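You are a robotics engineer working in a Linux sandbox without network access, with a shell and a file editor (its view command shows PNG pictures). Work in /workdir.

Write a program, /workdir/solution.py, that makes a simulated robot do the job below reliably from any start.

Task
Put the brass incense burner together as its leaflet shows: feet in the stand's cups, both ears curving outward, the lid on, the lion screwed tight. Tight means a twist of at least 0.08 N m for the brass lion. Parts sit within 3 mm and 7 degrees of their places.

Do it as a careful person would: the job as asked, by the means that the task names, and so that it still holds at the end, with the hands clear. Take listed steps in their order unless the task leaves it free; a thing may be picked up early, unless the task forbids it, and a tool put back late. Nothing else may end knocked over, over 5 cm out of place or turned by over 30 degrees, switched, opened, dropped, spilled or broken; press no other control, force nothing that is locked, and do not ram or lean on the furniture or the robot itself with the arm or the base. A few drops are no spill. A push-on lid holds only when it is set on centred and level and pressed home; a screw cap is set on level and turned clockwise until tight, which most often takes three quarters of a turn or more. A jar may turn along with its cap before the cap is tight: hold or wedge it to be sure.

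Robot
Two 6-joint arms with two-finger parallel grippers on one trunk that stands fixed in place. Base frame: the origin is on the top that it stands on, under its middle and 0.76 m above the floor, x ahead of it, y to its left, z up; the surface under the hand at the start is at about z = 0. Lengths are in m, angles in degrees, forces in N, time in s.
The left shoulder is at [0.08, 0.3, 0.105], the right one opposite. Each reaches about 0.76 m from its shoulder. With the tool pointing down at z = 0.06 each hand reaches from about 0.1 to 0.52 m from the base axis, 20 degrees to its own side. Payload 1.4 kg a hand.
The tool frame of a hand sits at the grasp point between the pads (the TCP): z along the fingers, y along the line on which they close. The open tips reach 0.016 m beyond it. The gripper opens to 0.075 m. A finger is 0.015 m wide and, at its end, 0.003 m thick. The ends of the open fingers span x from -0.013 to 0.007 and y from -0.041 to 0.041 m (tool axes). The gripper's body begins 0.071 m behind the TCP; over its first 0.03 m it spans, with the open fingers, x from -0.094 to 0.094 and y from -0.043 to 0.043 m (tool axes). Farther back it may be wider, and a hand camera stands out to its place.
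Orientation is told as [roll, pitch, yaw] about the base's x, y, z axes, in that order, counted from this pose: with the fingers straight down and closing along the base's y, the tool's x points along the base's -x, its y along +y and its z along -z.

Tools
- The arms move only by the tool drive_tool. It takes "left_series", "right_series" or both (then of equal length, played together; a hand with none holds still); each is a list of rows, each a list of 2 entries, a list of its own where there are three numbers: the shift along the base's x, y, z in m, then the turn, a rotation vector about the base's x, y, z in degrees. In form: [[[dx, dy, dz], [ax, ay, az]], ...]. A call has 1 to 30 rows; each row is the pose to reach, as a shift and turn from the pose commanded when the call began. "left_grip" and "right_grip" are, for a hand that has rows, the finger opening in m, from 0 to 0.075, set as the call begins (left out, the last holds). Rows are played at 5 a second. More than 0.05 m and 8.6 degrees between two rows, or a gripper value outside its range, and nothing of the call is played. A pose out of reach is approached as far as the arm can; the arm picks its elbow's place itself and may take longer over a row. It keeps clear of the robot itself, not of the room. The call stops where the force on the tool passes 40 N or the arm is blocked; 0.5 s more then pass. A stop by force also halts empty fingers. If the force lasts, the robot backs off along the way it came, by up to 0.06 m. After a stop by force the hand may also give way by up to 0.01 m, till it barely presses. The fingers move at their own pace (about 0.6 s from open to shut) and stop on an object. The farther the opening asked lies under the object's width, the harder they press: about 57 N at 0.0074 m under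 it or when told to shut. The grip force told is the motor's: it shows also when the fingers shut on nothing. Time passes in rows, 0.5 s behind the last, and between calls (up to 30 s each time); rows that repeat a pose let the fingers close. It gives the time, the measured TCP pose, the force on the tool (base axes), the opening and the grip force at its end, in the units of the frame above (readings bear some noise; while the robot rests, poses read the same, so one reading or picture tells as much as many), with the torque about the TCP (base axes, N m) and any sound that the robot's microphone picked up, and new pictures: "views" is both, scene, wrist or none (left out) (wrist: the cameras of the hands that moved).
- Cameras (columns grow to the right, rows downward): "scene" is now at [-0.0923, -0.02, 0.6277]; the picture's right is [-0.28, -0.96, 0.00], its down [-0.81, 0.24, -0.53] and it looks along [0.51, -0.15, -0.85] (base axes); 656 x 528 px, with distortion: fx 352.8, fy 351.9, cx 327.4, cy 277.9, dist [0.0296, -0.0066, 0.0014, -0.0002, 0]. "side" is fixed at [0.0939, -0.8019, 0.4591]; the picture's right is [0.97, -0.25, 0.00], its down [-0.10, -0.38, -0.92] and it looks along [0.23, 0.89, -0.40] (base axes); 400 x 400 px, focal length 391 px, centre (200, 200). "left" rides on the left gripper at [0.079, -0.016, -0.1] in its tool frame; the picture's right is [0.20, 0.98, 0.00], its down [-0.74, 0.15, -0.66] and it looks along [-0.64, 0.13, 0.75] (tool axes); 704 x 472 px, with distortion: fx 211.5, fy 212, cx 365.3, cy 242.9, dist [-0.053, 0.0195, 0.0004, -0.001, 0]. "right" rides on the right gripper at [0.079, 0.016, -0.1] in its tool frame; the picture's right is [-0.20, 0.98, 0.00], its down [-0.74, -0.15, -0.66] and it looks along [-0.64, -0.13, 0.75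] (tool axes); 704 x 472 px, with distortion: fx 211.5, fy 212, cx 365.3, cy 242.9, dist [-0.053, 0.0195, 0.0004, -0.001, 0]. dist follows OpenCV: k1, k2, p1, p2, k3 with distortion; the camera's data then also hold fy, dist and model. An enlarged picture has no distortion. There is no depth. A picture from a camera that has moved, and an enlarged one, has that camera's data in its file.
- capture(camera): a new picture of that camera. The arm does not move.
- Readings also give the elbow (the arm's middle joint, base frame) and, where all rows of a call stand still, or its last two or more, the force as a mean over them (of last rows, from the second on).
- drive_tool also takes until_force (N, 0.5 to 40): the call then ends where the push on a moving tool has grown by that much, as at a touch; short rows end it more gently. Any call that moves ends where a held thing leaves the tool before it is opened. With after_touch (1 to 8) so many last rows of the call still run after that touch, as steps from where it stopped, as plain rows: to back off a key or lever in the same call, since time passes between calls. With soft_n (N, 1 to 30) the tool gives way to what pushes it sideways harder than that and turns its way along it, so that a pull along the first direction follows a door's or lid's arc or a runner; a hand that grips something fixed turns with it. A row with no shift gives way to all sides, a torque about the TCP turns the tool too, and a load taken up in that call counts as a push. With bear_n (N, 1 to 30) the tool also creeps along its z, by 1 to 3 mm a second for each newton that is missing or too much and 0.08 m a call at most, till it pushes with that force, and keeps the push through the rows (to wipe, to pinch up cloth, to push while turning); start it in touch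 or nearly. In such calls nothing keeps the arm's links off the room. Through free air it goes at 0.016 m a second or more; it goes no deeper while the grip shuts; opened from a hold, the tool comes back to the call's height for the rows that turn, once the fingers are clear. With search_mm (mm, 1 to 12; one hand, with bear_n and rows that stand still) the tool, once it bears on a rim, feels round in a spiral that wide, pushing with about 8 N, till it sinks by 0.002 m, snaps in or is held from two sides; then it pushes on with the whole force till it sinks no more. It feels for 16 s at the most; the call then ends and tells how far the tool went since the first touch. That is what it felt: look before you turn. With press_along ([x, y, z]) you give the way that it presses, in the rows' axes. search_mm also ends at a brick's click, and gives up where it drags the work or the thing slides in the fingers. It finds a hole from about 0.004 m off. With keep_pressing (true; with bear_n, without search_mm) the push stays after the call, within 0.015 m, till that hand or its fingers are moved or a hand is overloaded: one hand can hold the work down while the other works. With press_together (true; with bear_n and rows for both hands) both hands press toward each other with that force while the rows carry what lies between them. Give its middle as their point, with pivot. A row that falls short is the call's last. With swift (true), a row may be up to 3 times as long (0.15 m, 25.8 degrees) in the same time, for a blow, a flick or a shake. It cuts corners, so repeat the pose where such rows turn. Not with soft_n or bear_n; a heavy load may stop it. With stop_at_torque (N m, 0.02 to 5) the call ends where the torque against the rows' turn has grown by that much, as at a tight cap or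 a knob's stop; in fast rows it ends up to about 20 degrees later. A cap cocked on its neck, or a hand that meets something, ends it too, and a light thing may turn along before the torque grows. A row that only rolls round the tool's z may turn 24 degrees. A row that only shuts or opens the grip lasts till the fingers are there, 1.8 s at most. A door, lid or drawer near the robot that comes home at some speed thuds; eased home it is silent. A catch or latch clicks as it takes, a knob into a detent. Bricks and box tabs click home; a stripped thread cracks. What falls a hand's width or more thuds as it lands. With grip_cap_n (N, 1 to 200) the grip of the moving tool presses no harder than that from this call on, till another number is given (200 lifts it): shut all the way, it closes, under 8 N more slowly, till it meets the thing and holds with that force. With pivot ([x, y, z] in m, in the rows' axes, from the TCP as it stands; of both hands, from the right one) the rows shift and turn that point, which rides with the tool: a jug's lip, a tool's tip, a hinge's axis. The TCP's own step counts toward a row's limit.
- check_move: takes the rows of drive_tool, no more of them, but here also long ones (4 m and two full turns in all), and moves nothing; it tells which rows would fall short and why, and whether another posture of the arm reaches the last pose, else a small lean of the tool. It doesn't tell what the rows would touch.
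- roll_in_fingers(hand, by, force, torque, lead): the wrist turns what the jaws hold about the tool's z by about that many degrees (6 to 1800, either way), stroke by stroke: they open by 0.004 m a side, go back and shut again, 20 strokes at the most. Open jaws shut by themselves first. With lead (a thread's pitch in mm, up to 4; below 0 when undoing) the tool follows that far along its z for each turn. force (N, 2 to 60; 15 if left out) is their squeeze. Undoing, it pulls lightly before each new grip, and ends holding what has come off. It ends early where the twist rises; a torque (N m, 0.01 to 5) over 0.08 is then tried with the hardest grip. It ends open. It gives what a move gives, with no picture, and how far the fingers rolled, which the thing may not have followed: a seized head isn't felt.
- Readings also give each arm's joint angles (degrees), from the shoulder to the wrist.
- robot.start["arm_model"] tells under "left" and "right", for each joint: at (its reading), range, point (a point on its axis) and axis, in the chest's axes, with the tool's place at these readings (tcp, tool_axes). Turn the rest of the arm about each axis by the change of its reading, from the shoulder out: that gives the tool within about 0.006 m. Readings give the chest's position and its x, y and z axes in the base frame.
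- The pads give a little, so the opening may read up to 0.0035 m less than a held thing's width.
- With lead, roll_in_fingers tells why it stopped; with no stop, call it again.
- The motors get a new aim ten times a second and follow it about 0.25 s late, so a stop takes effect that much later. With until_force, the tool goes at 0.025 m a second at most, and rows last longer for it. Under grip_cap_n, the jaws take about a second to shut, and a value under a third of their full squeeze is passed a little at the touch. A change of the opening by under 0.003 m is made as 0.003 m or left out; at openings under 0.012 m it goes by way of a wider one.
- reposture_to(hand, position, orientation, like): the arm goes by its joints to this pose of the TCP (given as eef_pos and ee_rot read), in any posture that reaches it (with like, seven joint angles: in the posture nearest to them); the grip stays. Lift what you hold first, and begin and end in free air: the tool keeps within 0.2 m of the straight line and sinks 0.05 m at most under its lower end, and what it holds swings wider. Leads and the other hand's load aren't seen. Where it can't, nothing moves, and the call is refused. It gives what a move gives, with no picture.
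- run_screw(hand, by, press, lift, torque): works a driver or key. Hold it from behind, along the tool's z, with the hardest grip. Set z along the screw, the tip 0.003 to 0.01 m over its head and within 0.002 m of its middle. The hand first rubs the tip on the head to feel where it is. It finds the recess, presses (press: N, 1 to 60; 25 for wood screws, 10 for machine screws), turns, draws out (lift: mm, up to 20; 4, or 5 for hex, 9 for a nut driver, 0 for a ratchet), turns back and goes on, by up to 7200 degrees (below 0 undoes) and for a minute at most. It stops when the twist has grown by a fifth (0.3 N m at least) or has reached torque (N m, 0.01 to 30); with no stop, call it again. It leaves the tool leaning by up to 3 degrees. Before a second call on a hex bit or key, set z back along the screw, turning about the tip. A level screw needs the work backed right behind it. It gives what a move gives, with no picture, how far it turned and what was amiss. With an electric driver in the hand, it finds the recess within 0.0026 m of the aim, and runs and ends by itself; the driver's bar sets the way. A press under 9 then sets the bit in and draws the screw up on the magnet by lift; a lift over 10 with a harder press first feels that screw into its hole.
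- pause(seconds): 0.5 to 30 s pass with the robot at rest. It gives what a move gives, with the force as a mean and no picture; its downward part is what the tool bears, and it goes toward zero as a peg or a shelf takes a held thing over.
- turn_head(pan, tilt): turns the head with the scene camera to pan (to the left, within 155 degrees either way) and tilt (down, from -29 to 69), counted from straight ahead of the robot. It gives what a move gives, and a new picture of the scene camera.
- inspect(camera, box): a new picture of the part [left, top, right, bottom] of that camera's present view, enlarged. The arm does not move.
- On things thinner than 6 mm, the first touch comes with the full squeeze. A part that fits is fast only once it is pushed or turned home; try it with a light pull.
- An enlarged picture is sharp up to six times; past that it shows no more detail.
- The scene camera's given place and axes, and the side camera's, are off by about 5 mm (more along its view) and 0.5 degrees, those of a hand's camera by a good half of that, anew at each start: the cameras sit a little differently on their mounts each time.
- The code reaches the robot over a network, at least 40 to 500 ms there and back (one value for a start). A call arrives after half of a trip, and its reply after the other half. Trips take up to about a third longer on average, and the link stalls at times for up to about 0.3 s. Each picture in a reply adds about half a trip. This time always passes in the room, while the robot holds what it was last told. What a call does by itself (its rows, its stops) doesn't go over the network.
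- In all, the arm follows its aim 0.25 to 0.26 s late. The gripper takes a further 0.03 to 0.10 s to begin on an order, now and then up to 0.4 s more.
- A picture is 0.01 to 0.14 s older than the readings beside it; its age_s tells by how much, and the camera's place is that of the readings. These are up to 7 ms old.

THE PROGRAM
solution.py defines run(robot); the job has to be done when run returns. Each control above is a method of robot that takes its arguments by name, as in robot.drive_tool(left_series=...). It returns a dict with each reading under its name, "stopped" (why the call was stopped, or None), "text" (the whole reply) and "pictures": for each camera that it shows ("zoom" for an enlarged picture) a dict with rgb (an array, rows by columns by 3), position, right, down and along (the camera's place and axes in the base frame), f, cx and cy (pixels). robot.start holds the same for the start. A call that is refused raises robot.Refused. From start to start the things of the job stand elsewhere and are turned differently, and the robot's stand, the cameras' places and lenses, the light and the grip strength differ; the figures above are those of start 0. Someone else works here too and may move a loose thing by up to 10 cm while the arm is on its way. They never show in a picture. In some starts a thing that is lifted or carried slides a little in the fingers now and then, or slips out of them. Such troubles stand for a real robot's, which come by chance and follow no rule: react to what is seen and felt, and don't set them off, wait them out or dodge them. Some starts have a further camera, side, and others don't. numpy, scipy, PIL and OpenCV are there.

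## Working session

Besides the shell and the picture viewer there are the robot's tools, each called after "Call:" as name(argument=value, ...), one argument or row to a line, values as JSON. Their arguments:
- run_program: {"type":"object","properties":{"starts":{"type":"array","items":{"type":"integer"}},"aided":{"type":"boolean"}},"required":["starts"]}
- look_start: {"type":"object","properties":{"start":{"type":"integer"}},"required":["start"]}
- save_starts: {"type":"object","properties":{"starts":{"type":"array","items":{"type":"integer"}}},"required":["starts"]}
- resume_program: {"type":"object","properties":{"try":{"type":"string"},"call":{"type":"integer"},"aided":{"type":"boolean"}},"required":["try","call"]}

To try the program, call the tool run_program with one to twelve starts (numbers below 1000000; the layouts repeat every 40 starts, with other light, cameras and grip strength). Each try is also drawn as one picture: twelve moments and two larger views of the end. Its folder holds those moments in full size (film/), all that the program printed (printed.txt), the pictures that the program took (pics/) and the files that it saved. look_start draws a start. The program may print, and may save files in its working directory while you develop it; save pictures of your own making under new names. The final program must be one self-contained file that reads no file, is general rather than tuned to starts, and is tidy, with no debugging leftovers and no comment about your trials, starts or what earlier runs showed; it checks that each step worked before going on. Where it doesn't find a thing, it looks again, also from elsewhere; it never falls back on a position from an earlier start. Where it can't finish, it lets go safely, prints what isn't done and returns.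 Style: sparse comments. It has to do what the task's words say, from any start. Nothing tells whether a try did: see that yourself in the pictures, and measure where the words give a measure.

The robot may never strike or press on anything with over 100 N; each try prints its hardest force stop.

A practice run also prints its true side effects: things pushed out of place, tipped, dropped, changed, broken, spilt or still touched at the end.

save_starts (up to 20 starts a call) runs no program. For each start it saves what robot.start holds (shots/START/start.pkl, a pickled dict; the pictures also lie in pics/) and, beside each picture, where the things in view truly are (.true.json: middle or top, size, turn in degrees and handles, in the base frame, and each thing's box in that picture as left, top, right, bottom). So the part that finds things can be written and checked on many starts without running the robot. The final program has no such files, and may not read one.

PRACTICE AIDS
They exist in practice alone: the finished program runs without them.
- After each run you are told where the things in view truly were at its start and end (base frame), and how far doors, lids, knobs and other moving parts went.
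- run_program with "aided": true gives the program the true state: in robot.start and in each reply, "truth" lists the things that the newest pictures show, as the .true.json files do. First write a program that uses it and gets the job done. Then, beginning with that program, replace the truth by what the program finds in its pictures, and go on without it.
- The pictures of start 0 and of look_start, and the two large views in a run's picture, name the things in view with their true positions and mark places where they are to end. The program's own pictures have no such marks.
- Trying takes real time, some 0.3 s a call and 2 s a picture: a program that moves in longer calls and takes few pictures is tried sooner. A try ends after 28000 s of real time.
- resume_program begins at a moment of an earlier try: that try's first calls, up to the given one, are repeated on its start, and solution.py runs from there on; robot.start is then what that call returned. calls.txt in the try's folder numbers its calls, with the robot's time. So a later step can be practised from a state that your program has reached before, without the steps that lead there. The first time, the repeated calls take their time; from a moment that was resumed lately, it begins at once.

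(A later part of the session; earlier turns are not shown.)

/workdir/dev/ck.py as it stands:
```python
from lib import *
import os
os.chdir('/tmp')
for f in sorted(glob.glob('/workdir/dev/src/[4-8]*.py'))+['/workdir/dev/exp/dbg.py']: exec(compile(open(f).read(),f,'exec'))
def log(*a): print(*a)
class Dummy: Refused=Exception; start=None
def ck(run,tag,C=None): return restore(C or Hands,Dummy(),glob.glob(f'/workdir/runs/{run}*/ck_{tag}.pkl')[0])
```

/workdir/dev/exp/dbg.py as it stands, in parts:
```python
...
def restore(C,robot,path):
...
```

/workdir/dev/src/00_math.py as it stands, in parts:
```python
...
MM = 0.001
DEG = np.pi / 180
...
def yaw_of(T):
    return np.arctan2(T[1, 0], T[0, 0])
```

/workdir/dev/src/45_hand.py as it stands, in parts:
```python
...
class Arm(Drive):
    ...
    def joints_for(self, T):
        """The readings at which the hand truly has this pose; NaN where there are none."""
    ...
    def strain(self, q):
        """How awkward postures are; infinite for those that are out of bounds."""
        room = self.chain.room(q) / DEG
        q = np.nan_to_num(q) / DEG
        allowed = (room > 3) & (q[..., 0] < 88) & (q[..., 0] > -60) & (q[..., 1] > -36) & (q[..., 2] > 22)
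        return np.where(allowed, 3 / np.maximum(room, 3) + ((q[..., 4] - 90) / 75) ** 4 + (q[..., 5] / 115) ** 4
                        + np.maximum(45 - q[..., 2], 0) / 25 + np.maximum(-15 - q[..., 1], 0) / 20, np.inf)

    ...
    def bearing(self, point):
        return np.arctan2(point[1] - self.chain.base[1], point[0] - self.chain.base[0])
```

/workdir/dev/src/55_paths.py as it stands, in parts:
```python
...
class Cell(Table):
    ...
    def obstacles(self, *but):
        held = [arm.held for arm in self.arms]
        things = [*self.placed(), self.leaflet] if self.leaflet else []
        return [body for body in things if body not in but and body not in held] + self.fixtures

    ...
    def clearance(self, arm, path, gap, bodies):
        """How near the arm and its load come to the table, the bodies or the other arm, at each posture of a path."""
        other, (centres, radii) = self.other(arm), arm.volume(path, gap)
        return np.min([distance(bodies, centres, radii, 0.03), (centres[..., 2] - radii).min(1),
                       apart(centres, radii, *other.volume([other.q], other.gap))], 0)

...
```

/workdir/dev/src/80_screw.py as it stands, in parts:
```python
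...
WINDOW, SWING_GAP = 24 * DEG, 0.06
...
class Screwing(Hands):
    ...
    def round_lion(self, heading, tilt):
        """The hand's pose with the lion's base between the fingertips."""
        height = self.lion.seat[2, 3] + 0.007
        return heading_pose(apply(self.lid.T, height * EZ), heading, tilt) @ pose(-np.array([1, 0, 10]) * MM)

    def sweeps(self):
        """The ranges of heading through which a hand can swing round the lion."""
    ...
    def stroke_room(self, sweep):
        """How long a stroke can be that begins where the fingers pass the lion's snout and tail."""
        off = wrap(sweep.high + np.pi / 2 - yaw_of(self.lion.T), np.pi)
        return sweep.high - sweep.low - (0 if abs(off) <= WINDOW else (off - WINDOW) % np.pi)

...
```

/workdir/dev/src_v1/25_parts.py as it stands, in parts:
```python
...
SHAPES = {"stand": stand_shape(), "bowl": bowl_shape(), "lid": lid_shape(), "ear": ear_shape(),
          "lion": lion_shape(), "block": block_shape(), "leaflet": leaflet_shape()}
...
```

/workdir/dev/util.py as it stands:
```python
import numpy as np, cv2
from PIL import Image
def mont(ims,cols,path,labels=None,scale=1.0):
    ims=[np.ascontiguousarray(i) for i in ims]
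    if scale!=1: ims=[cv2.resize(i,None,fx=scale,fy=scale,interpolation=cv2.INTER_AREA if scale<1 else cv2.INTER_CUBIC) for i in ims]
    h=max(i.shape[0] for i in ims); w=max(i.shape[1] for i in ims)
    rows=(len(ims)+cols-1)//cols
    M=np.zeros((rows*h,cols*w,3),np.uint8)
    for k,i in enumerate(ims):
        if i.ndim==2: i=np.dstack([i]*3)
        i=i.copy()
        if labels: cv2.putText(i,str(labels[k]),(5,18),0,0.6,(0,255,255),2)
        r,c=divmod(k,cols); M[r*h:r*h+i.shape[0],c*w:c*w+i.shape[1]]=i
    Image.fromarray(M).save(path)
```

View /tmp/m.png

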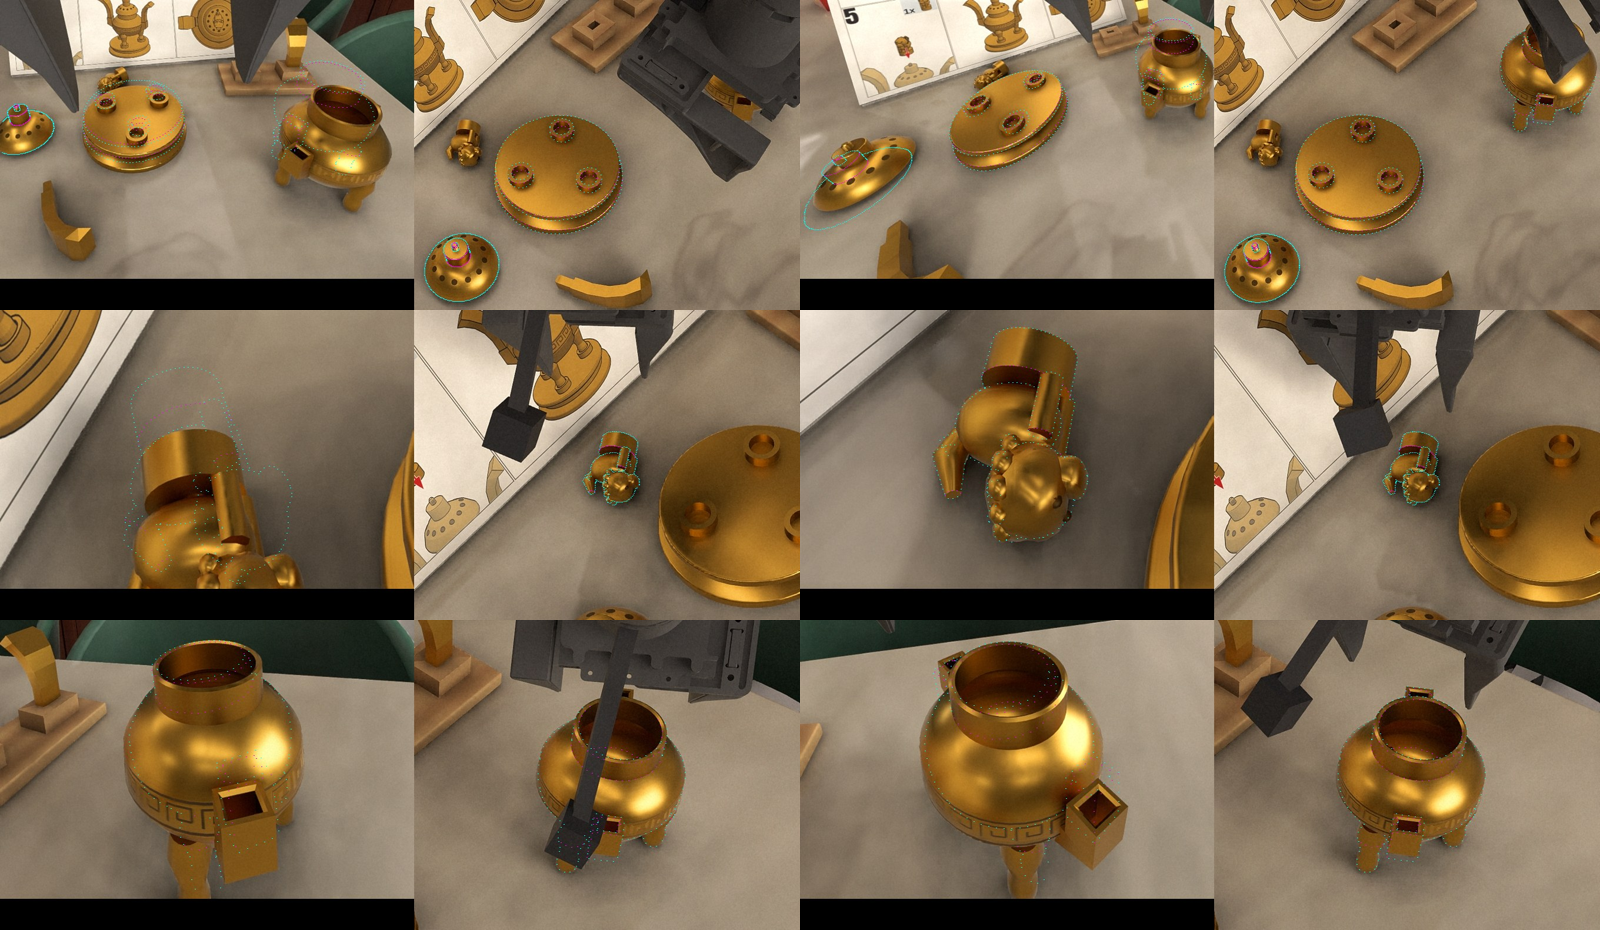

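```bash
cd /workdir/dev; sed -n '/MOVE lion/,$p' ../runs/026_start8/log.txt | grep -v 'overview\|ok x1' | head -24 | cut -c1-160; cat > t35.py <<'E'
from cells import *
import glob
f=sorted(glob.glob('/workdir/runs/026_start8/ck_*.pkl'))[-1]
c=restore(Job,Dummy(),f)
print(c.lion.middle/MM, yaw_of(c.lion.T)/DEG, yaw_of(c.bowl.T)/DEG)
for s in c.sweeps(): print(s.arm.side,np.round(np.array(s[1:])/DEG), c.stroke_room(s)/DEG)
for arm in c.arms:
  for tilt in (16,23,30,44,58,72):
    hs=arm.bearing(c.lion.middle)+np.radians(np.arange(-96,97,6))
    P=np.array([arm.joints_for(c.round_lion(h,tilt*DEG)) for h in hs]); ok=np.isfinite(arm.strain(P))
    print(arm.side,tilt,'%.0f'%(hs[0]/DEG),' '.join('%2.0f'%(c.clearance(arm,[q],SWING_GAP,c.obstacles(c.lion,c.lid))[0]/MM) if o else ' .' for q,o in zip(P,ok)))
E
export OMP_NUM_THREADS=1 OPENBLAS_NUM_THREADS=1; python3 t35.py
```

```text
 612 MOVE lion 3.6 l w23 z11 t-36>-36 0s
 639    shut left 23.1 57.8
 639   grasp lion gap 23.1 of 23.0
 642 seat left
 651    carried gap 23.1
 660   align [-0.3  0.7 -0.2  0.3  0.4  0.1]
 672   lower True [0.  0.2 0.8 0.3 0.1 0.1]
 688 checkpoint 09 call 355
 688 enter right t30 -3..129
 704   lion head 63 yaw -37.0 vents -6.3 gap 3.46 sup 0.57 true -36.0 -120.0 0.7s
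 708   lion head 63 yaw -37.5 vents -7.1 gap 3.48 sup 0.57 true -36.0 -120.0 0.8s
 716   lion head 30 yaw -36.5 vents -6.2 gap 3.50 sup 0.61 true -36.0 -120.0 0.7s
 721   lion head -3 yaw -35.6 vents -5.0 gap 3.48 sup 0.60 true -36.0 -120.0 0.7s
 728   lion head 78 yaw -36.3 vents -6.1 gap 3.49 sup 0.62 true -36.0 -120.0 0.6s
 734    shut right 22.1 17.2
 742   stroke 82 push 4
 742   lion head -3 yaw -113.6 vents 8.3 gap 3.32 sup 0.55 true -115.0 -121.0 0.9s
 742 TROUBLE no hand can turn the lion @ screw<g<work<run<run
 742 withdraw
 759 checkpoint 10 call 388
 759 TROUBLE no hand can turn the lion @ screw<g<work<run<run
 759 withdraw
 771 checkpoint 11 call 396
 771 TROUBLE no hand can turn the lion @ screw<g<work<run<run
[164.8 -95.9 193.8] -114.96442099231776 -76.6248061418576
left [  30. -138.  -54.  -87.] -42.79184833207606
left [  37. -144.  -57.  -93.] -36.79184833207611
left [  44. -144.  -57.  -96.] -36.79184833207611
left [  51. -147.  -57.  -99.] -33.79184833207609
left [  58. -147.  -63.  -99.] -33.79184833207611
right [ 30.  -3. 129.  63.] 2.184995957892739
right [ 37.  -3. 126.  63.] 2.184995957892739
right [44. -0. 36. 36.] -0.8150040421072585
right [ 44.  87. 126.  96.] -87.81500404210726
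right [ 51.  96. 123.  99.] -96.81500404210723
left 16 -171  .  .  .  .  .  .  .  .  .  .  .  . 30 30 30 30 30 30 29 21  .  .  .  .  .  .  .  .  .  .  .  .  .
left 23 -171  .  .  .  .  .  .  . 30 30 30 30 30 30 30 30 30 30 30 24 14  7  1 -2 -1  4  .  .  .  .  .  .  .  .
left 30 -171  .  .  .  .  .  . 30 30 30 30 30 30 30 30 30 30 30 30 22 10  0 -6 -10 -9 -3  3  5  .  .  .  .  .  .
left 44 -171  .  .  .  .  . 30 30 30 30 30 30 30 30 30 30 30 30 26 18  6 -7 -14 -19 -17 -16 -22 -24 -22  .  .  .  .  .
left 58 -171  .  .  .  . 30 30 30 30 30 30 30 30 27 25 26 26 26 21  8 -4 -15 -22  .  .  .  .  .  .  .  .  .  .  .
left 72 -171  .  .  .  .  . 28 26 24 23 23 22 22 21 21 21 22 21 18  2 -13  .  .  .  .  .  .  .  .  .  .  .  .  .
right 16 -33  .  .  .  .  .  . 29 30 30 30 30 30 30 30 30 30 30 30 30 30 30 30 30 30 30 30 30  .  .  .  .  .  .
right 23 -33  .  .  .  .  . 14 25 30 30 30 30 30 30 30 30 30 30 30 30 30 30 30 30 30 30 30 30 30  .  .  .  .  .
right 30 -33  .  .  .  .  . 10 22 30 30 30 30 30 30 30 30 30 30 30 30 30 30 30 30 30 30 30 30 30  .  .  .  .  .
right 44 -33  .  .  .  .  .  . 20 30 30 30 30 30  .  .  .  .  .  .  .  . 30 30 30 30 30 30 30  .  .  .  .  .  .
right 58 -33  .  .  .  .  .  .  .  .  .  .  .  .  .  .  .  .  .  .  .  .  .  .  . 25 26 25  .  .  .  .  .  .  .
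right 72 -33  .  .  .  .  .  .  .  .  .  .  .  .  .  .  .  .  .  .  .  .  .  .  . 22 22  .  .  .  .  .  .  .  .
```

```bash
cd /workdir/dev; cat src/20_mesh.py | sed -n 55,95p; cat > t37.py <<'E'
from lib import *
from scipy.spatial import ConvexHull
for kind,com in (('bowl',[0,0,58]),('lid',[0,0,16]),('lion',[0,-1.5,19]),('ear',[8,0,30])):
    S=SHAPES[kind]; P=S.hull/MM-com
    n=20000; k=np.arange(n)+.5; z=1-2*k/n; D=np.c_[np.sqrt(1-z*z)*np.cos(2.399963*k),np.sqrt(1-z*z)*np.sin(2.399963*k),z]
    h=(D@P.T).max(1); nb=cKDTree(D).query(D,25)[1]; to=nb[np.arange(n),h[nb].argmin(1)]
    for _ in range(9): to=to[to]
    u,c=np.unique(to,return_counts=True); print(kind)
    for i in np.argsort(-c)[:16]:
        if c[i]>40: print('  ',D[u[i]],'tilt %.0f az %.0f h %.1f share %.2f'%(np.arccos(-D[u[i],2])/DEG,np.arctan2(D[u[i],1],D[u[i],0])/DEG,h[u[i]],c[i]/n))
E
python3 t37.py
```

```text
            n = unit(np.cross(q[:, :, 2] - q[:, :, 0], q[:, :, 3] - q[:, :, 1]))
            quads.append(q.reshape(-1, 4, 3))
            normals.append(n.reshape(-1, 3))
            edges += [np.stack([rings[1:-1], ahead[1:-1]], 2), np.stack([rings[:-1], rings[1:]], 2)]
            sides += [np.stack([n[:-1], n[1:]], 2), np.stack([n, np.roll(n, 1, 1)], 2)]
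        self.quads, self.normals = np.concatenate(quads), np.concatenate(normals)
        self.edges = np.concatenate([e.reshape(-1, 2, 3) for e in edges])
        self.sides = np.concatenate([s.reshape(-1, 2, 3) for s in sides])
        self.sharp = (self.sides[:, 0] * self.sides[:, 1]).sum(1) < np.cos(crease * DEG)
        corners = self.quads.reshape(-1, 3)
        self.middle = (corners.min(0) + corners.max(0)) / 2
        self.half = corners.max(0) - self.middle
        self.radius = np.linalg.norm(corners - self.middle, axis=1).max()

    def cloud(self):
        """Points all over the surface."""
        points = []
        for q in self.quads:
            lengths = np.linalg.norm(q - np.roll(q, -1, 0), axis=1) / self.spacing * 1.5
            s = np.linspace(0, 1, int(lengths[::2].max()) + 2)[:, None, None]
            t = np.linspace(0, 1, int(lengths[1::2].max()) + 2)[:, None]
            points.append(((q[0] + s * (q[1] - q[0])) * (1 - t) + (q[3] + s * (q[2] - q[3])) * t).reshape(-1, 3))
        return thinned(np.concatenate(points), self.spacing)

    def sparse(self):
        return thinned(self.cloud, self.radius / 10)

    def trees(self):
        return cKDTree(self.cloud), cKDTree(thinned(self.cloud, 0.006))

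    def hull(self):
        return self.cloud[ConvexHull(self.cloud).vertices]
bowl
   [ 0.    0.93 -0.37] tilt 68 az 90 h 45.2 share 0.16
   [-0.57 -0.8  -0.17] tilt 80 az -125 h 46.5 share 0.13
   [ 0.58 -0.8  -0.16] tilt 81 az -54 h 46.5 share 0.09
   [-0.3   0.93 -0.22] tilt 77 az 108 h 46.0 share 0.08
   [0.   0.01 1.  ] tilt 179 az 69 h 46.5 share 0.08
   [ 0.72 -0.42 -0.56] tilt 56 az -30 h 53.3 share 0.06
   [-0.39 -0.8   0.45] tilt 117 az -116 h 46.8 share 0.05
   [ 0.01  0.01 -1.  ] tilt 1 az 46 h 58.4 share 0.05
   [0.46 0.76 0.45] tilt 117 az 59 h 46.8 share 0.05
   [ 0.46 -0.76  0.45] tilt 117 az -59 h 46.8 share 0.05
   [-0.39  0.8   0.46] tilt 117 az 116 h 46.8 share 0.04
   [-0.33 -0.94 -0.06] tilt 87 az -109 h 47.1 share 0.02
   [ 1.   -0.   -0.01] tilt 89 az -0 h 64.4 share 0.01
   [-0.09 -1.    0.02] tilt 91 az -95 h 47.4 share 0.01
   [-1.    0.01 -0.01] tilt 90 az 179 h 64.4 share 0.01
   [-0.58  0.04  0.81] tilt 144 az 176 h 54.4 share 0.01
lid
   [ 0.01  0.01 -1.  ] tilt 1 az 46 h 16.2 share 0.37
   [0.59 0.53 0.61] tilt 127 az 42 h 24.1 share 0.03
   [ 0.78 -0.15  0.61] tilt 127 az -11 h 24.1 share 0.03
   [ 0.73 -0.31  0.61] tilt 127 az -23 h 24.1 share 0.02
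   [-0.47  0.64  0.61] tilt 127 az 127 h 24.1 share 0.02
   [-0.08 -0.79  0.61] tilt 127 az -96 h 24.1 share 0.02
   [ 0.5  -0.62  0.61] tilt 128 az -51 h 24.1 share 0.02
   [-0.23  0.76  0.61] tilt 128 az 107 h 24.1 share 0.02
   [-0.78 -0.16  0.61] tilt 128 az -168 h 24.1 share 0.02
   [0.78 0.13 0.61] tilt 127 az 9 h 24.1 share 0.02
   [-0.57 -0.55  0.61] tilt 128 az -136 h 24.1 share 0.02
   [-0.78  0.12  0.61] tilt 128 az 171 h 24.1 share 0.02
   [-0.74  0.28  0.61] tilt 127 az 159 h 24.1 share 0.02
   [-0.72 -0.32  0.61] tilt 128 az -156 h 24.1 share 0.02
   [0.38 0.7  0.61] tilt 127 az 62 h 24.1 share 0.02
   [ 0.26 -0.75  0.61] tilt 128 az -71 h 24.1 share 0.02
lion
   [0.92 0.39 0.08] tilt 94 az 23 h 11.9 share 0.22
   [-0.93  0.37  0.07] tilt 94 az 158 h 12.0 share 0.19
   [-0.92 -0.39 -0.05] tilt 87 az -157 h 12.3 share 0.14
   [ 0.92 -0.38 -0.05] tilt 87 az -23 h 12.4 share 0.12
   [ 0.01  0.01 -1.  ] tilt 1 az 46 h 19.1 share 0.08
   [-0.98 -0.17 -0.02] tilt 89 az -170 h 11.9 share 0.07
   [ 0.98 -0.22 -0.02] tilt 89 az -12 h 12.0 share 0.05
   [ 0.25 -0.94 -0.24] tilt 76 az -75 h 14.8 share 0.03
   [-0.11 -0.96 -0.25] tilt 75 az -97 h 14.9 share 0.02
   [-0.95  0.3   0.05] tilt 93 az 162 h 12.0 share 0.02
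   [-1.    0.08  0.01] tilt 91 az 175 h 12.0 share 0.02
   [ 0.02 -0.97 -0.25] tilt 75 az -89 h 15.0 share 0.01
   [ 0.99 -0.14 -0.01] tilt 89 az -8 h 12.0 share 0.01
   [ 1.   -0.05 -0.01] tilt 89 az -3 h 12.1 share 0.01
   [1.   0.06 0.  ] tilt 90 az 4 h 12.1 share 0.01
ear
   [ 0.    0.99 -0.11] tilt 84 az 90 h 12.2 share 0.23
   [ 0.93  0.   -0.37] tilt 68 az 0 h 13.4 share 0.17
   [-0.98 -0.    0.18] tilt 100 az -180 h 11.9 share 0.16
   [-0.01 -0.99 -0.1 ] tilt 84 az -91 h 12.1 share 0.16
   [-0.93  0.    0.37] tilt 112 az 180 h 11.9 share 0.13
   [-0.1  -0.99 -0.07] tilt 86 az -96 h 12.3 share 0.10
   [ 0.6  -0.01  0.8 ] tilt 143 az -1 h 37.8 share 0.02
   [-0.96 -0.    0.27] tilt 106 az -180 h 12.0 share 0.01
   [ 0.81  0.46 -0.37] tilt 69 az 30 h 16.0 share 0.01
   [ 0.76  0.55 -0.35] tilt 69 az 36 h 16.1 share 0.01
```

```bash
cd /workdir/dev; wc -l src/*; cat src/00_math.py src/10_kin.py src/20_mesh.py
```

```text
    78 src/00_math.py
    75 src/10_kin.py
    90 src/20_mesh.py
    98 src/25_parts.py
   250 src/30_vision.py
    35 src/35_pictures.py
   107 src/37_search.py
    99 src/40_arm.py
   140 src/45_hand.py
   255 src/50_table.py
   164 src/55_paths.py
   110 src/60_plan.py
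   206 src/65_steps.py
   147 src/70_handle.py
   150 src/80_screw.py
   117 src/89_job.py
  2121 total
import collections
import contextlib
import functools
import itertools
import types

import cv2
import numpy as np
from scipy.linalg import block_diag
from scipy.spatial import ConvexHull, cKDTree
from scipy.spatial.distance import cdist
from scipy.spatial.transform import Rotation

MM = 0.001
DEG = np.pi / 180
EX, EY, EZ = np.eye(3)


# ---------------------------------------------------------------- poses

def unit(v):
    v = np.asarray(v, float)
    return v / np.maximum(np.linalg.norm(v, axis=-1, keepdims=True), 1e-12)


def wrap(angle, period=2 * np.pi):
    return (angle + period / 2) % period - period / 2


def rot(vector):
    return cv2.Rodrigues(np.asarray(vector, float))[0]


def rotvec(matrix):
    return Rotation.from_matrix(matrix).as_rotvec()


def pose(position=(0, 0, 0), axes=None):
    out = np.eye(4)
    out[:3, 3] = position
    if axes is not None:
        out[:3, :3] = axes
    return out


def inv(T):
    return pose(-T[:3, :3].T @ T[:3, 3], T[:3, :3].T)


def apply(T, points):
    if T.ndim == 2:
        return np.asarray(points) @ T[:3, :3].T + T[:3, 3]
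    return points @ np.swapaxes(T[..., :3, :3], -1, -2) + T[..., None, :3, 3]


def nudge(T, step):
    """T shifted by step[:3] and turned about its own origin by step[3:], in outer axes."""
    return pose(T[:3, 3] + step[:3], rot(step[3:]) @ T[:3, :3])


def offset(T, origin):
    """The step that nudges origin onto T."""
    return np.r_[T[:3, 3] - origin[:3, 3], rotvec(T[:3, :3] @ origin[:3, :3].T)]


def lever(arm):
    """Turns a step about one origin into the same step about an origin that lies arm from it."""
    return np.block([[np.eye(3), np.cross(np.eye(3), arm).T], [np.zeros((3, 3)), np.eye(3)]])


def shifted(T, shift):
    T = T.copy()
    T[..., :3, 3] += shift
    return T


def yaw_of(T):
    return np.arctan2(T[1, 0], T[0, 0])


# ---------------------------------------------------------------- kinematics

TOOL_DOWN = np.diag([-1.0, 1.0, -1.0])
JOINTS = [0, 1, 3, 4, 5, 6]


class Chain:
    """One arm: yaw, three parallel pitch joints, wrist swing and roll."""

    def __init__(self, model, chest):
        self.at = np.array(model["at"])[JOINTS] * DEG
        self.limits = np.array(model["range"])[JOINTS] * DEG
        self.points = np.array(model["point"])[JOINTS] + chest
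        self.axes = unit(np.array(model["axis"])[JOINTS])
        axes = Rotation.from_matrix(np.array(model["tool_axes"]).T).as_matrix()
        self.tool = pose(np.array(model["tcp"]) + chest, axes)
        self.level = np.array([0, 0, 90, 0, 90, 0]) * DEG
        tool, p, a = self.frames(self.level)
        self.sign = np.sign([a[0, 2], a[1, 1], a[2, 1], a[3, 1], -a[4, 2], a[5, 0]])
        wrist = np.array([p[4, 0], p[0, 1], p[5, 2]])
        self.base, self.shoulder = p[0], p[1] - [p[0, 0], p[0, 1], 0]
        self.upper = complex(*(p[2] - p[1])[[2, 0]])
        self.fore = complex(*(p[3] - p[2])[[2, 0]])
        self.neck = wrist[0] - p[3, 0]
        self.wrist = apply(inv(tool), wrist)

    def frames(self, q):
        T, points, axes = np.eye(4), [], []
        for point, axis, turn in zip(self.points, self.axes, q - self.at):
            points.append(apply(T, point))
            axes.append(T[:3, :3] @ axis)
            R = rot(axis * turn)
            T = T @ pose(point - R @ point, R)
        return T @ self.tool, np.array(points), np.array(axes)

    def fk(self, q):
        return self.frames(q)[0]

    def jacobian(self, q):
        tool, points, axes = self.frames(q)
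        return np.vstack([np.cross(axes, tool[:3, 3] - points).T, axes.T])

    def ik(self, T):
        """Joint angles for one pose or a stack of poses; NaN where out of reach."""
        w = T[..., :3, :3] @ self.wrist + T[..., :3, 3]
        dx, dy = w[..., 0] - self.base[0], w[..., 1] - self.base[1]
        yaw = np.arctan2(dy, dx)
        c, s = np.cos(yaw)[..., None], np.sin(yaw)[..., None]
        ahead = c * T[..., 0, :3] + s * T[..., 1, :3]
        left = c * T[..., 1, :3] - s * T[..., 0, :3]
        swing = -np.arcsin(np.clip(left[..., 2], -1, 1))
        pitch = np.arctan2(-T[..., 2, 2], ahead[..., 2])
        roll = np.arctan2(left[..., 0], left[..., 1])
        goal = (w[..., 2] + self.neck * np.sin(pitch) - self.shoulder[2]
                + 1j * (np.hypot(dx, dy) - self.neck * np.cos(pitch) - self.shoulder[0]))
        a, b = abs(self.upper), abs(self.fore)
        with np.errstate(invalid="ignore"):
            bend = np.arccos((np.abs(goal) ** 2 - a * a - b * b) / (2 * a * b))
        elbow = bend - np.angle(self.fore / self.upper)
        lift = np.angle(goal / (self.upper + self.fore * np.exp(1j * np.nan_to_num(elbow))))
        return self.level + self.sign * np.stack([yaw, lift, elbow, pitch - lift - elbow, swing, roll], -1)

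    def skeleton(self, q):
        """Shoulder, elbow, the forearm's end and the wrist, for one posture or a stack of them."""
        yaw, lift, elbow, pitch = np.moveaxis((q - self.level) * self.sign, -1, 0)[:4]
        links = [np.full_like(yaw, complex(*self.shoulder[[2, 0]]), complex), self.upper * np.exp(1j * lift),
                 self.fore * np.exp(1j * (lift + elbow)), 1j * self.neck * np.exp(1j * (lift + elbow + pitch))]
        p, yaw = np.cumsum(np.stack(links, -1), -1), yaw[..., None]
        return np.stack([self.base[0] + p.imag * np.cos(yaw), self.base[1] + p.imag * np.sin(yaw), p.real], -1)

    def room(self, q):
        """Least distance of the joints from their ends."""
        return np.nan_to_num(np.minimum(q - self.limits[:, 0], self.limits[:, 1] - q).min(-1), nan=-9.0)


# ---------------------------------------------------------------- meshes (millimetres in, metres out)

def lathe(profile, at=(0, 0, 0), axis=EZ, sides=48):
    """Rings of a turned body, from (radius, height) pairs that run counter-clockwise round its section."""
    axis = unit(axis)
    u = unit(np.cross(EY if abs(axis[1]) < 0.9 else EZ, axis))
    turn = np.arange(sides)[:, None] * 2 * np.pi / sides
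    circle = np.cos(turn) * u + np.sin(turn) * np.cross(axis, u)
    return np.array([at + max(r, 1e-3) * circle + h * axis for r, h in profile])


def rod(start, end, r0, r1=None, sides=12):
    axis = np.subtract(end, start)
    length = np.linalg.norm(axis)
    return lathe([(0, 0), (r0, 0), (r1 or r0, length), (0, length)], start, axis, sides)


def egg(centre, radii, lean=0, sides=20):
    arc = np.linspace(0, np.pi, sides // 2 + 1)
    ball = lathe(zip(np.sin(arc), -np.cos(arc)), sides=sides)
    return (ball * radii) @ rot(EX * lean * DEG).T + centre


def oblong(x, y, z, half_x, half_y, lean=0):
    corners = np.array([[1, -1, 0], [1, 1, 0], [-1, 1, 0], [-1, -1, 0]]) * [half_x, half_y, 0]
    return corners @ rot(EY * lean * DEG).T + [x, y, z]


def capped(rings):
    rings = np.array(rings, float)
    ends = [r.mean(0) + (r - r.mean(0)) * 1e-4 for r in (rings[0], rings[-1])]
    return np.array([ends[0], *rings, ends[1]])


def box(x, y, z0, z1, half_x, half_y):
    return capped([oblong(x, y, z, half_x, half_y) for z in (z0, z1)])


def thinned(points, spacing):
    return points[np.unique(np.round(points / spacing), axis=0, return_index=True)[1]]


class Shape:
    """Quads and edges of a body that is made of several stacks of rings."""

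    def __init__(self, stacks, crease=32, tone="brass", spacing=2):
        self.tone, self.spacing = tone, spacing * MM
        quads, normals, edges, sides = [], [], [], []
        for rings in stacks:
            rings = rings * MM
            ahead = np.roll(rings, -1, 1)
            q = np.stack([rings[:-1], ahead[:-1], ahead[1:], rings[1:]], 2)
            n = unit(np.cross(q[:, :, 2] - q[:, :, 0], q[:, :, 3] - q[:, :, 1]))
            quads.append(q.reshape(-1, 4, 3))
            normals.append(n.reshape(-1, 3))
            edges += [np.stack([rings[1:-1], ahead[1:-1]], 2), np.stack([rings[:-1], rings[1:]], 2)]
            sides += [np.stack([n[:-1], n[1:]], 2), np.stack([n, np.roll(n, 1, 1)], 2)]
        self.quads, self.normals = np.concatenate(quads), np.concatenate(normals)
        self.edges = np.concatenate([e.reshape(-1, 2, 3) for e in edges])
        self.sides = np.concatenate([s.reshape(-1, 2, 3) for s in sides])
        self.sharp = (self.sides[:, 0] * self.sides[:, 1]).sum(1) < np.cos(crease * DEG)
        corners = self.quads.reshape(-1, 3)
        self.middle = (corners.min(0) + corners.max(0)) / 2
        self.half = corners.max(0) - self.middle
        self.radius = np.linalg.norm(corners - self.middle, axis=1).max()

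    def cloud(self):
        """Points all over the surface."""
        points = []
        for q in self.quads:
            lengths = np.linalg.norm(q - np.roll(q, -1, 0), axis=1) / self.spacing * 1.5
            s = np.linspace(0, 1, int(lengths[::2].max()) + 2)[:, None, None]
            t = np.linspace(0, 1, int(lengths[1::2].max()) + 2)[:, None]
            points.append(((q[0] + s * (q[1] - q[0])) * (1 - t) + (q[3] + s * (q[2] - q[3])) * t).reshape(-1, 3))
        return thinned(np.concatenate(points), self.spacing)

    def sparse(self):
        return thinned(self.cloud, self.radius / 10)

    def trees(self):
        return cKDTree(self.cloud), cKDTree(thinned(self.cloud, 0.006))

    def hull(self):
        return self.cloud[ConvexHull(self.cloud).vertices]
```

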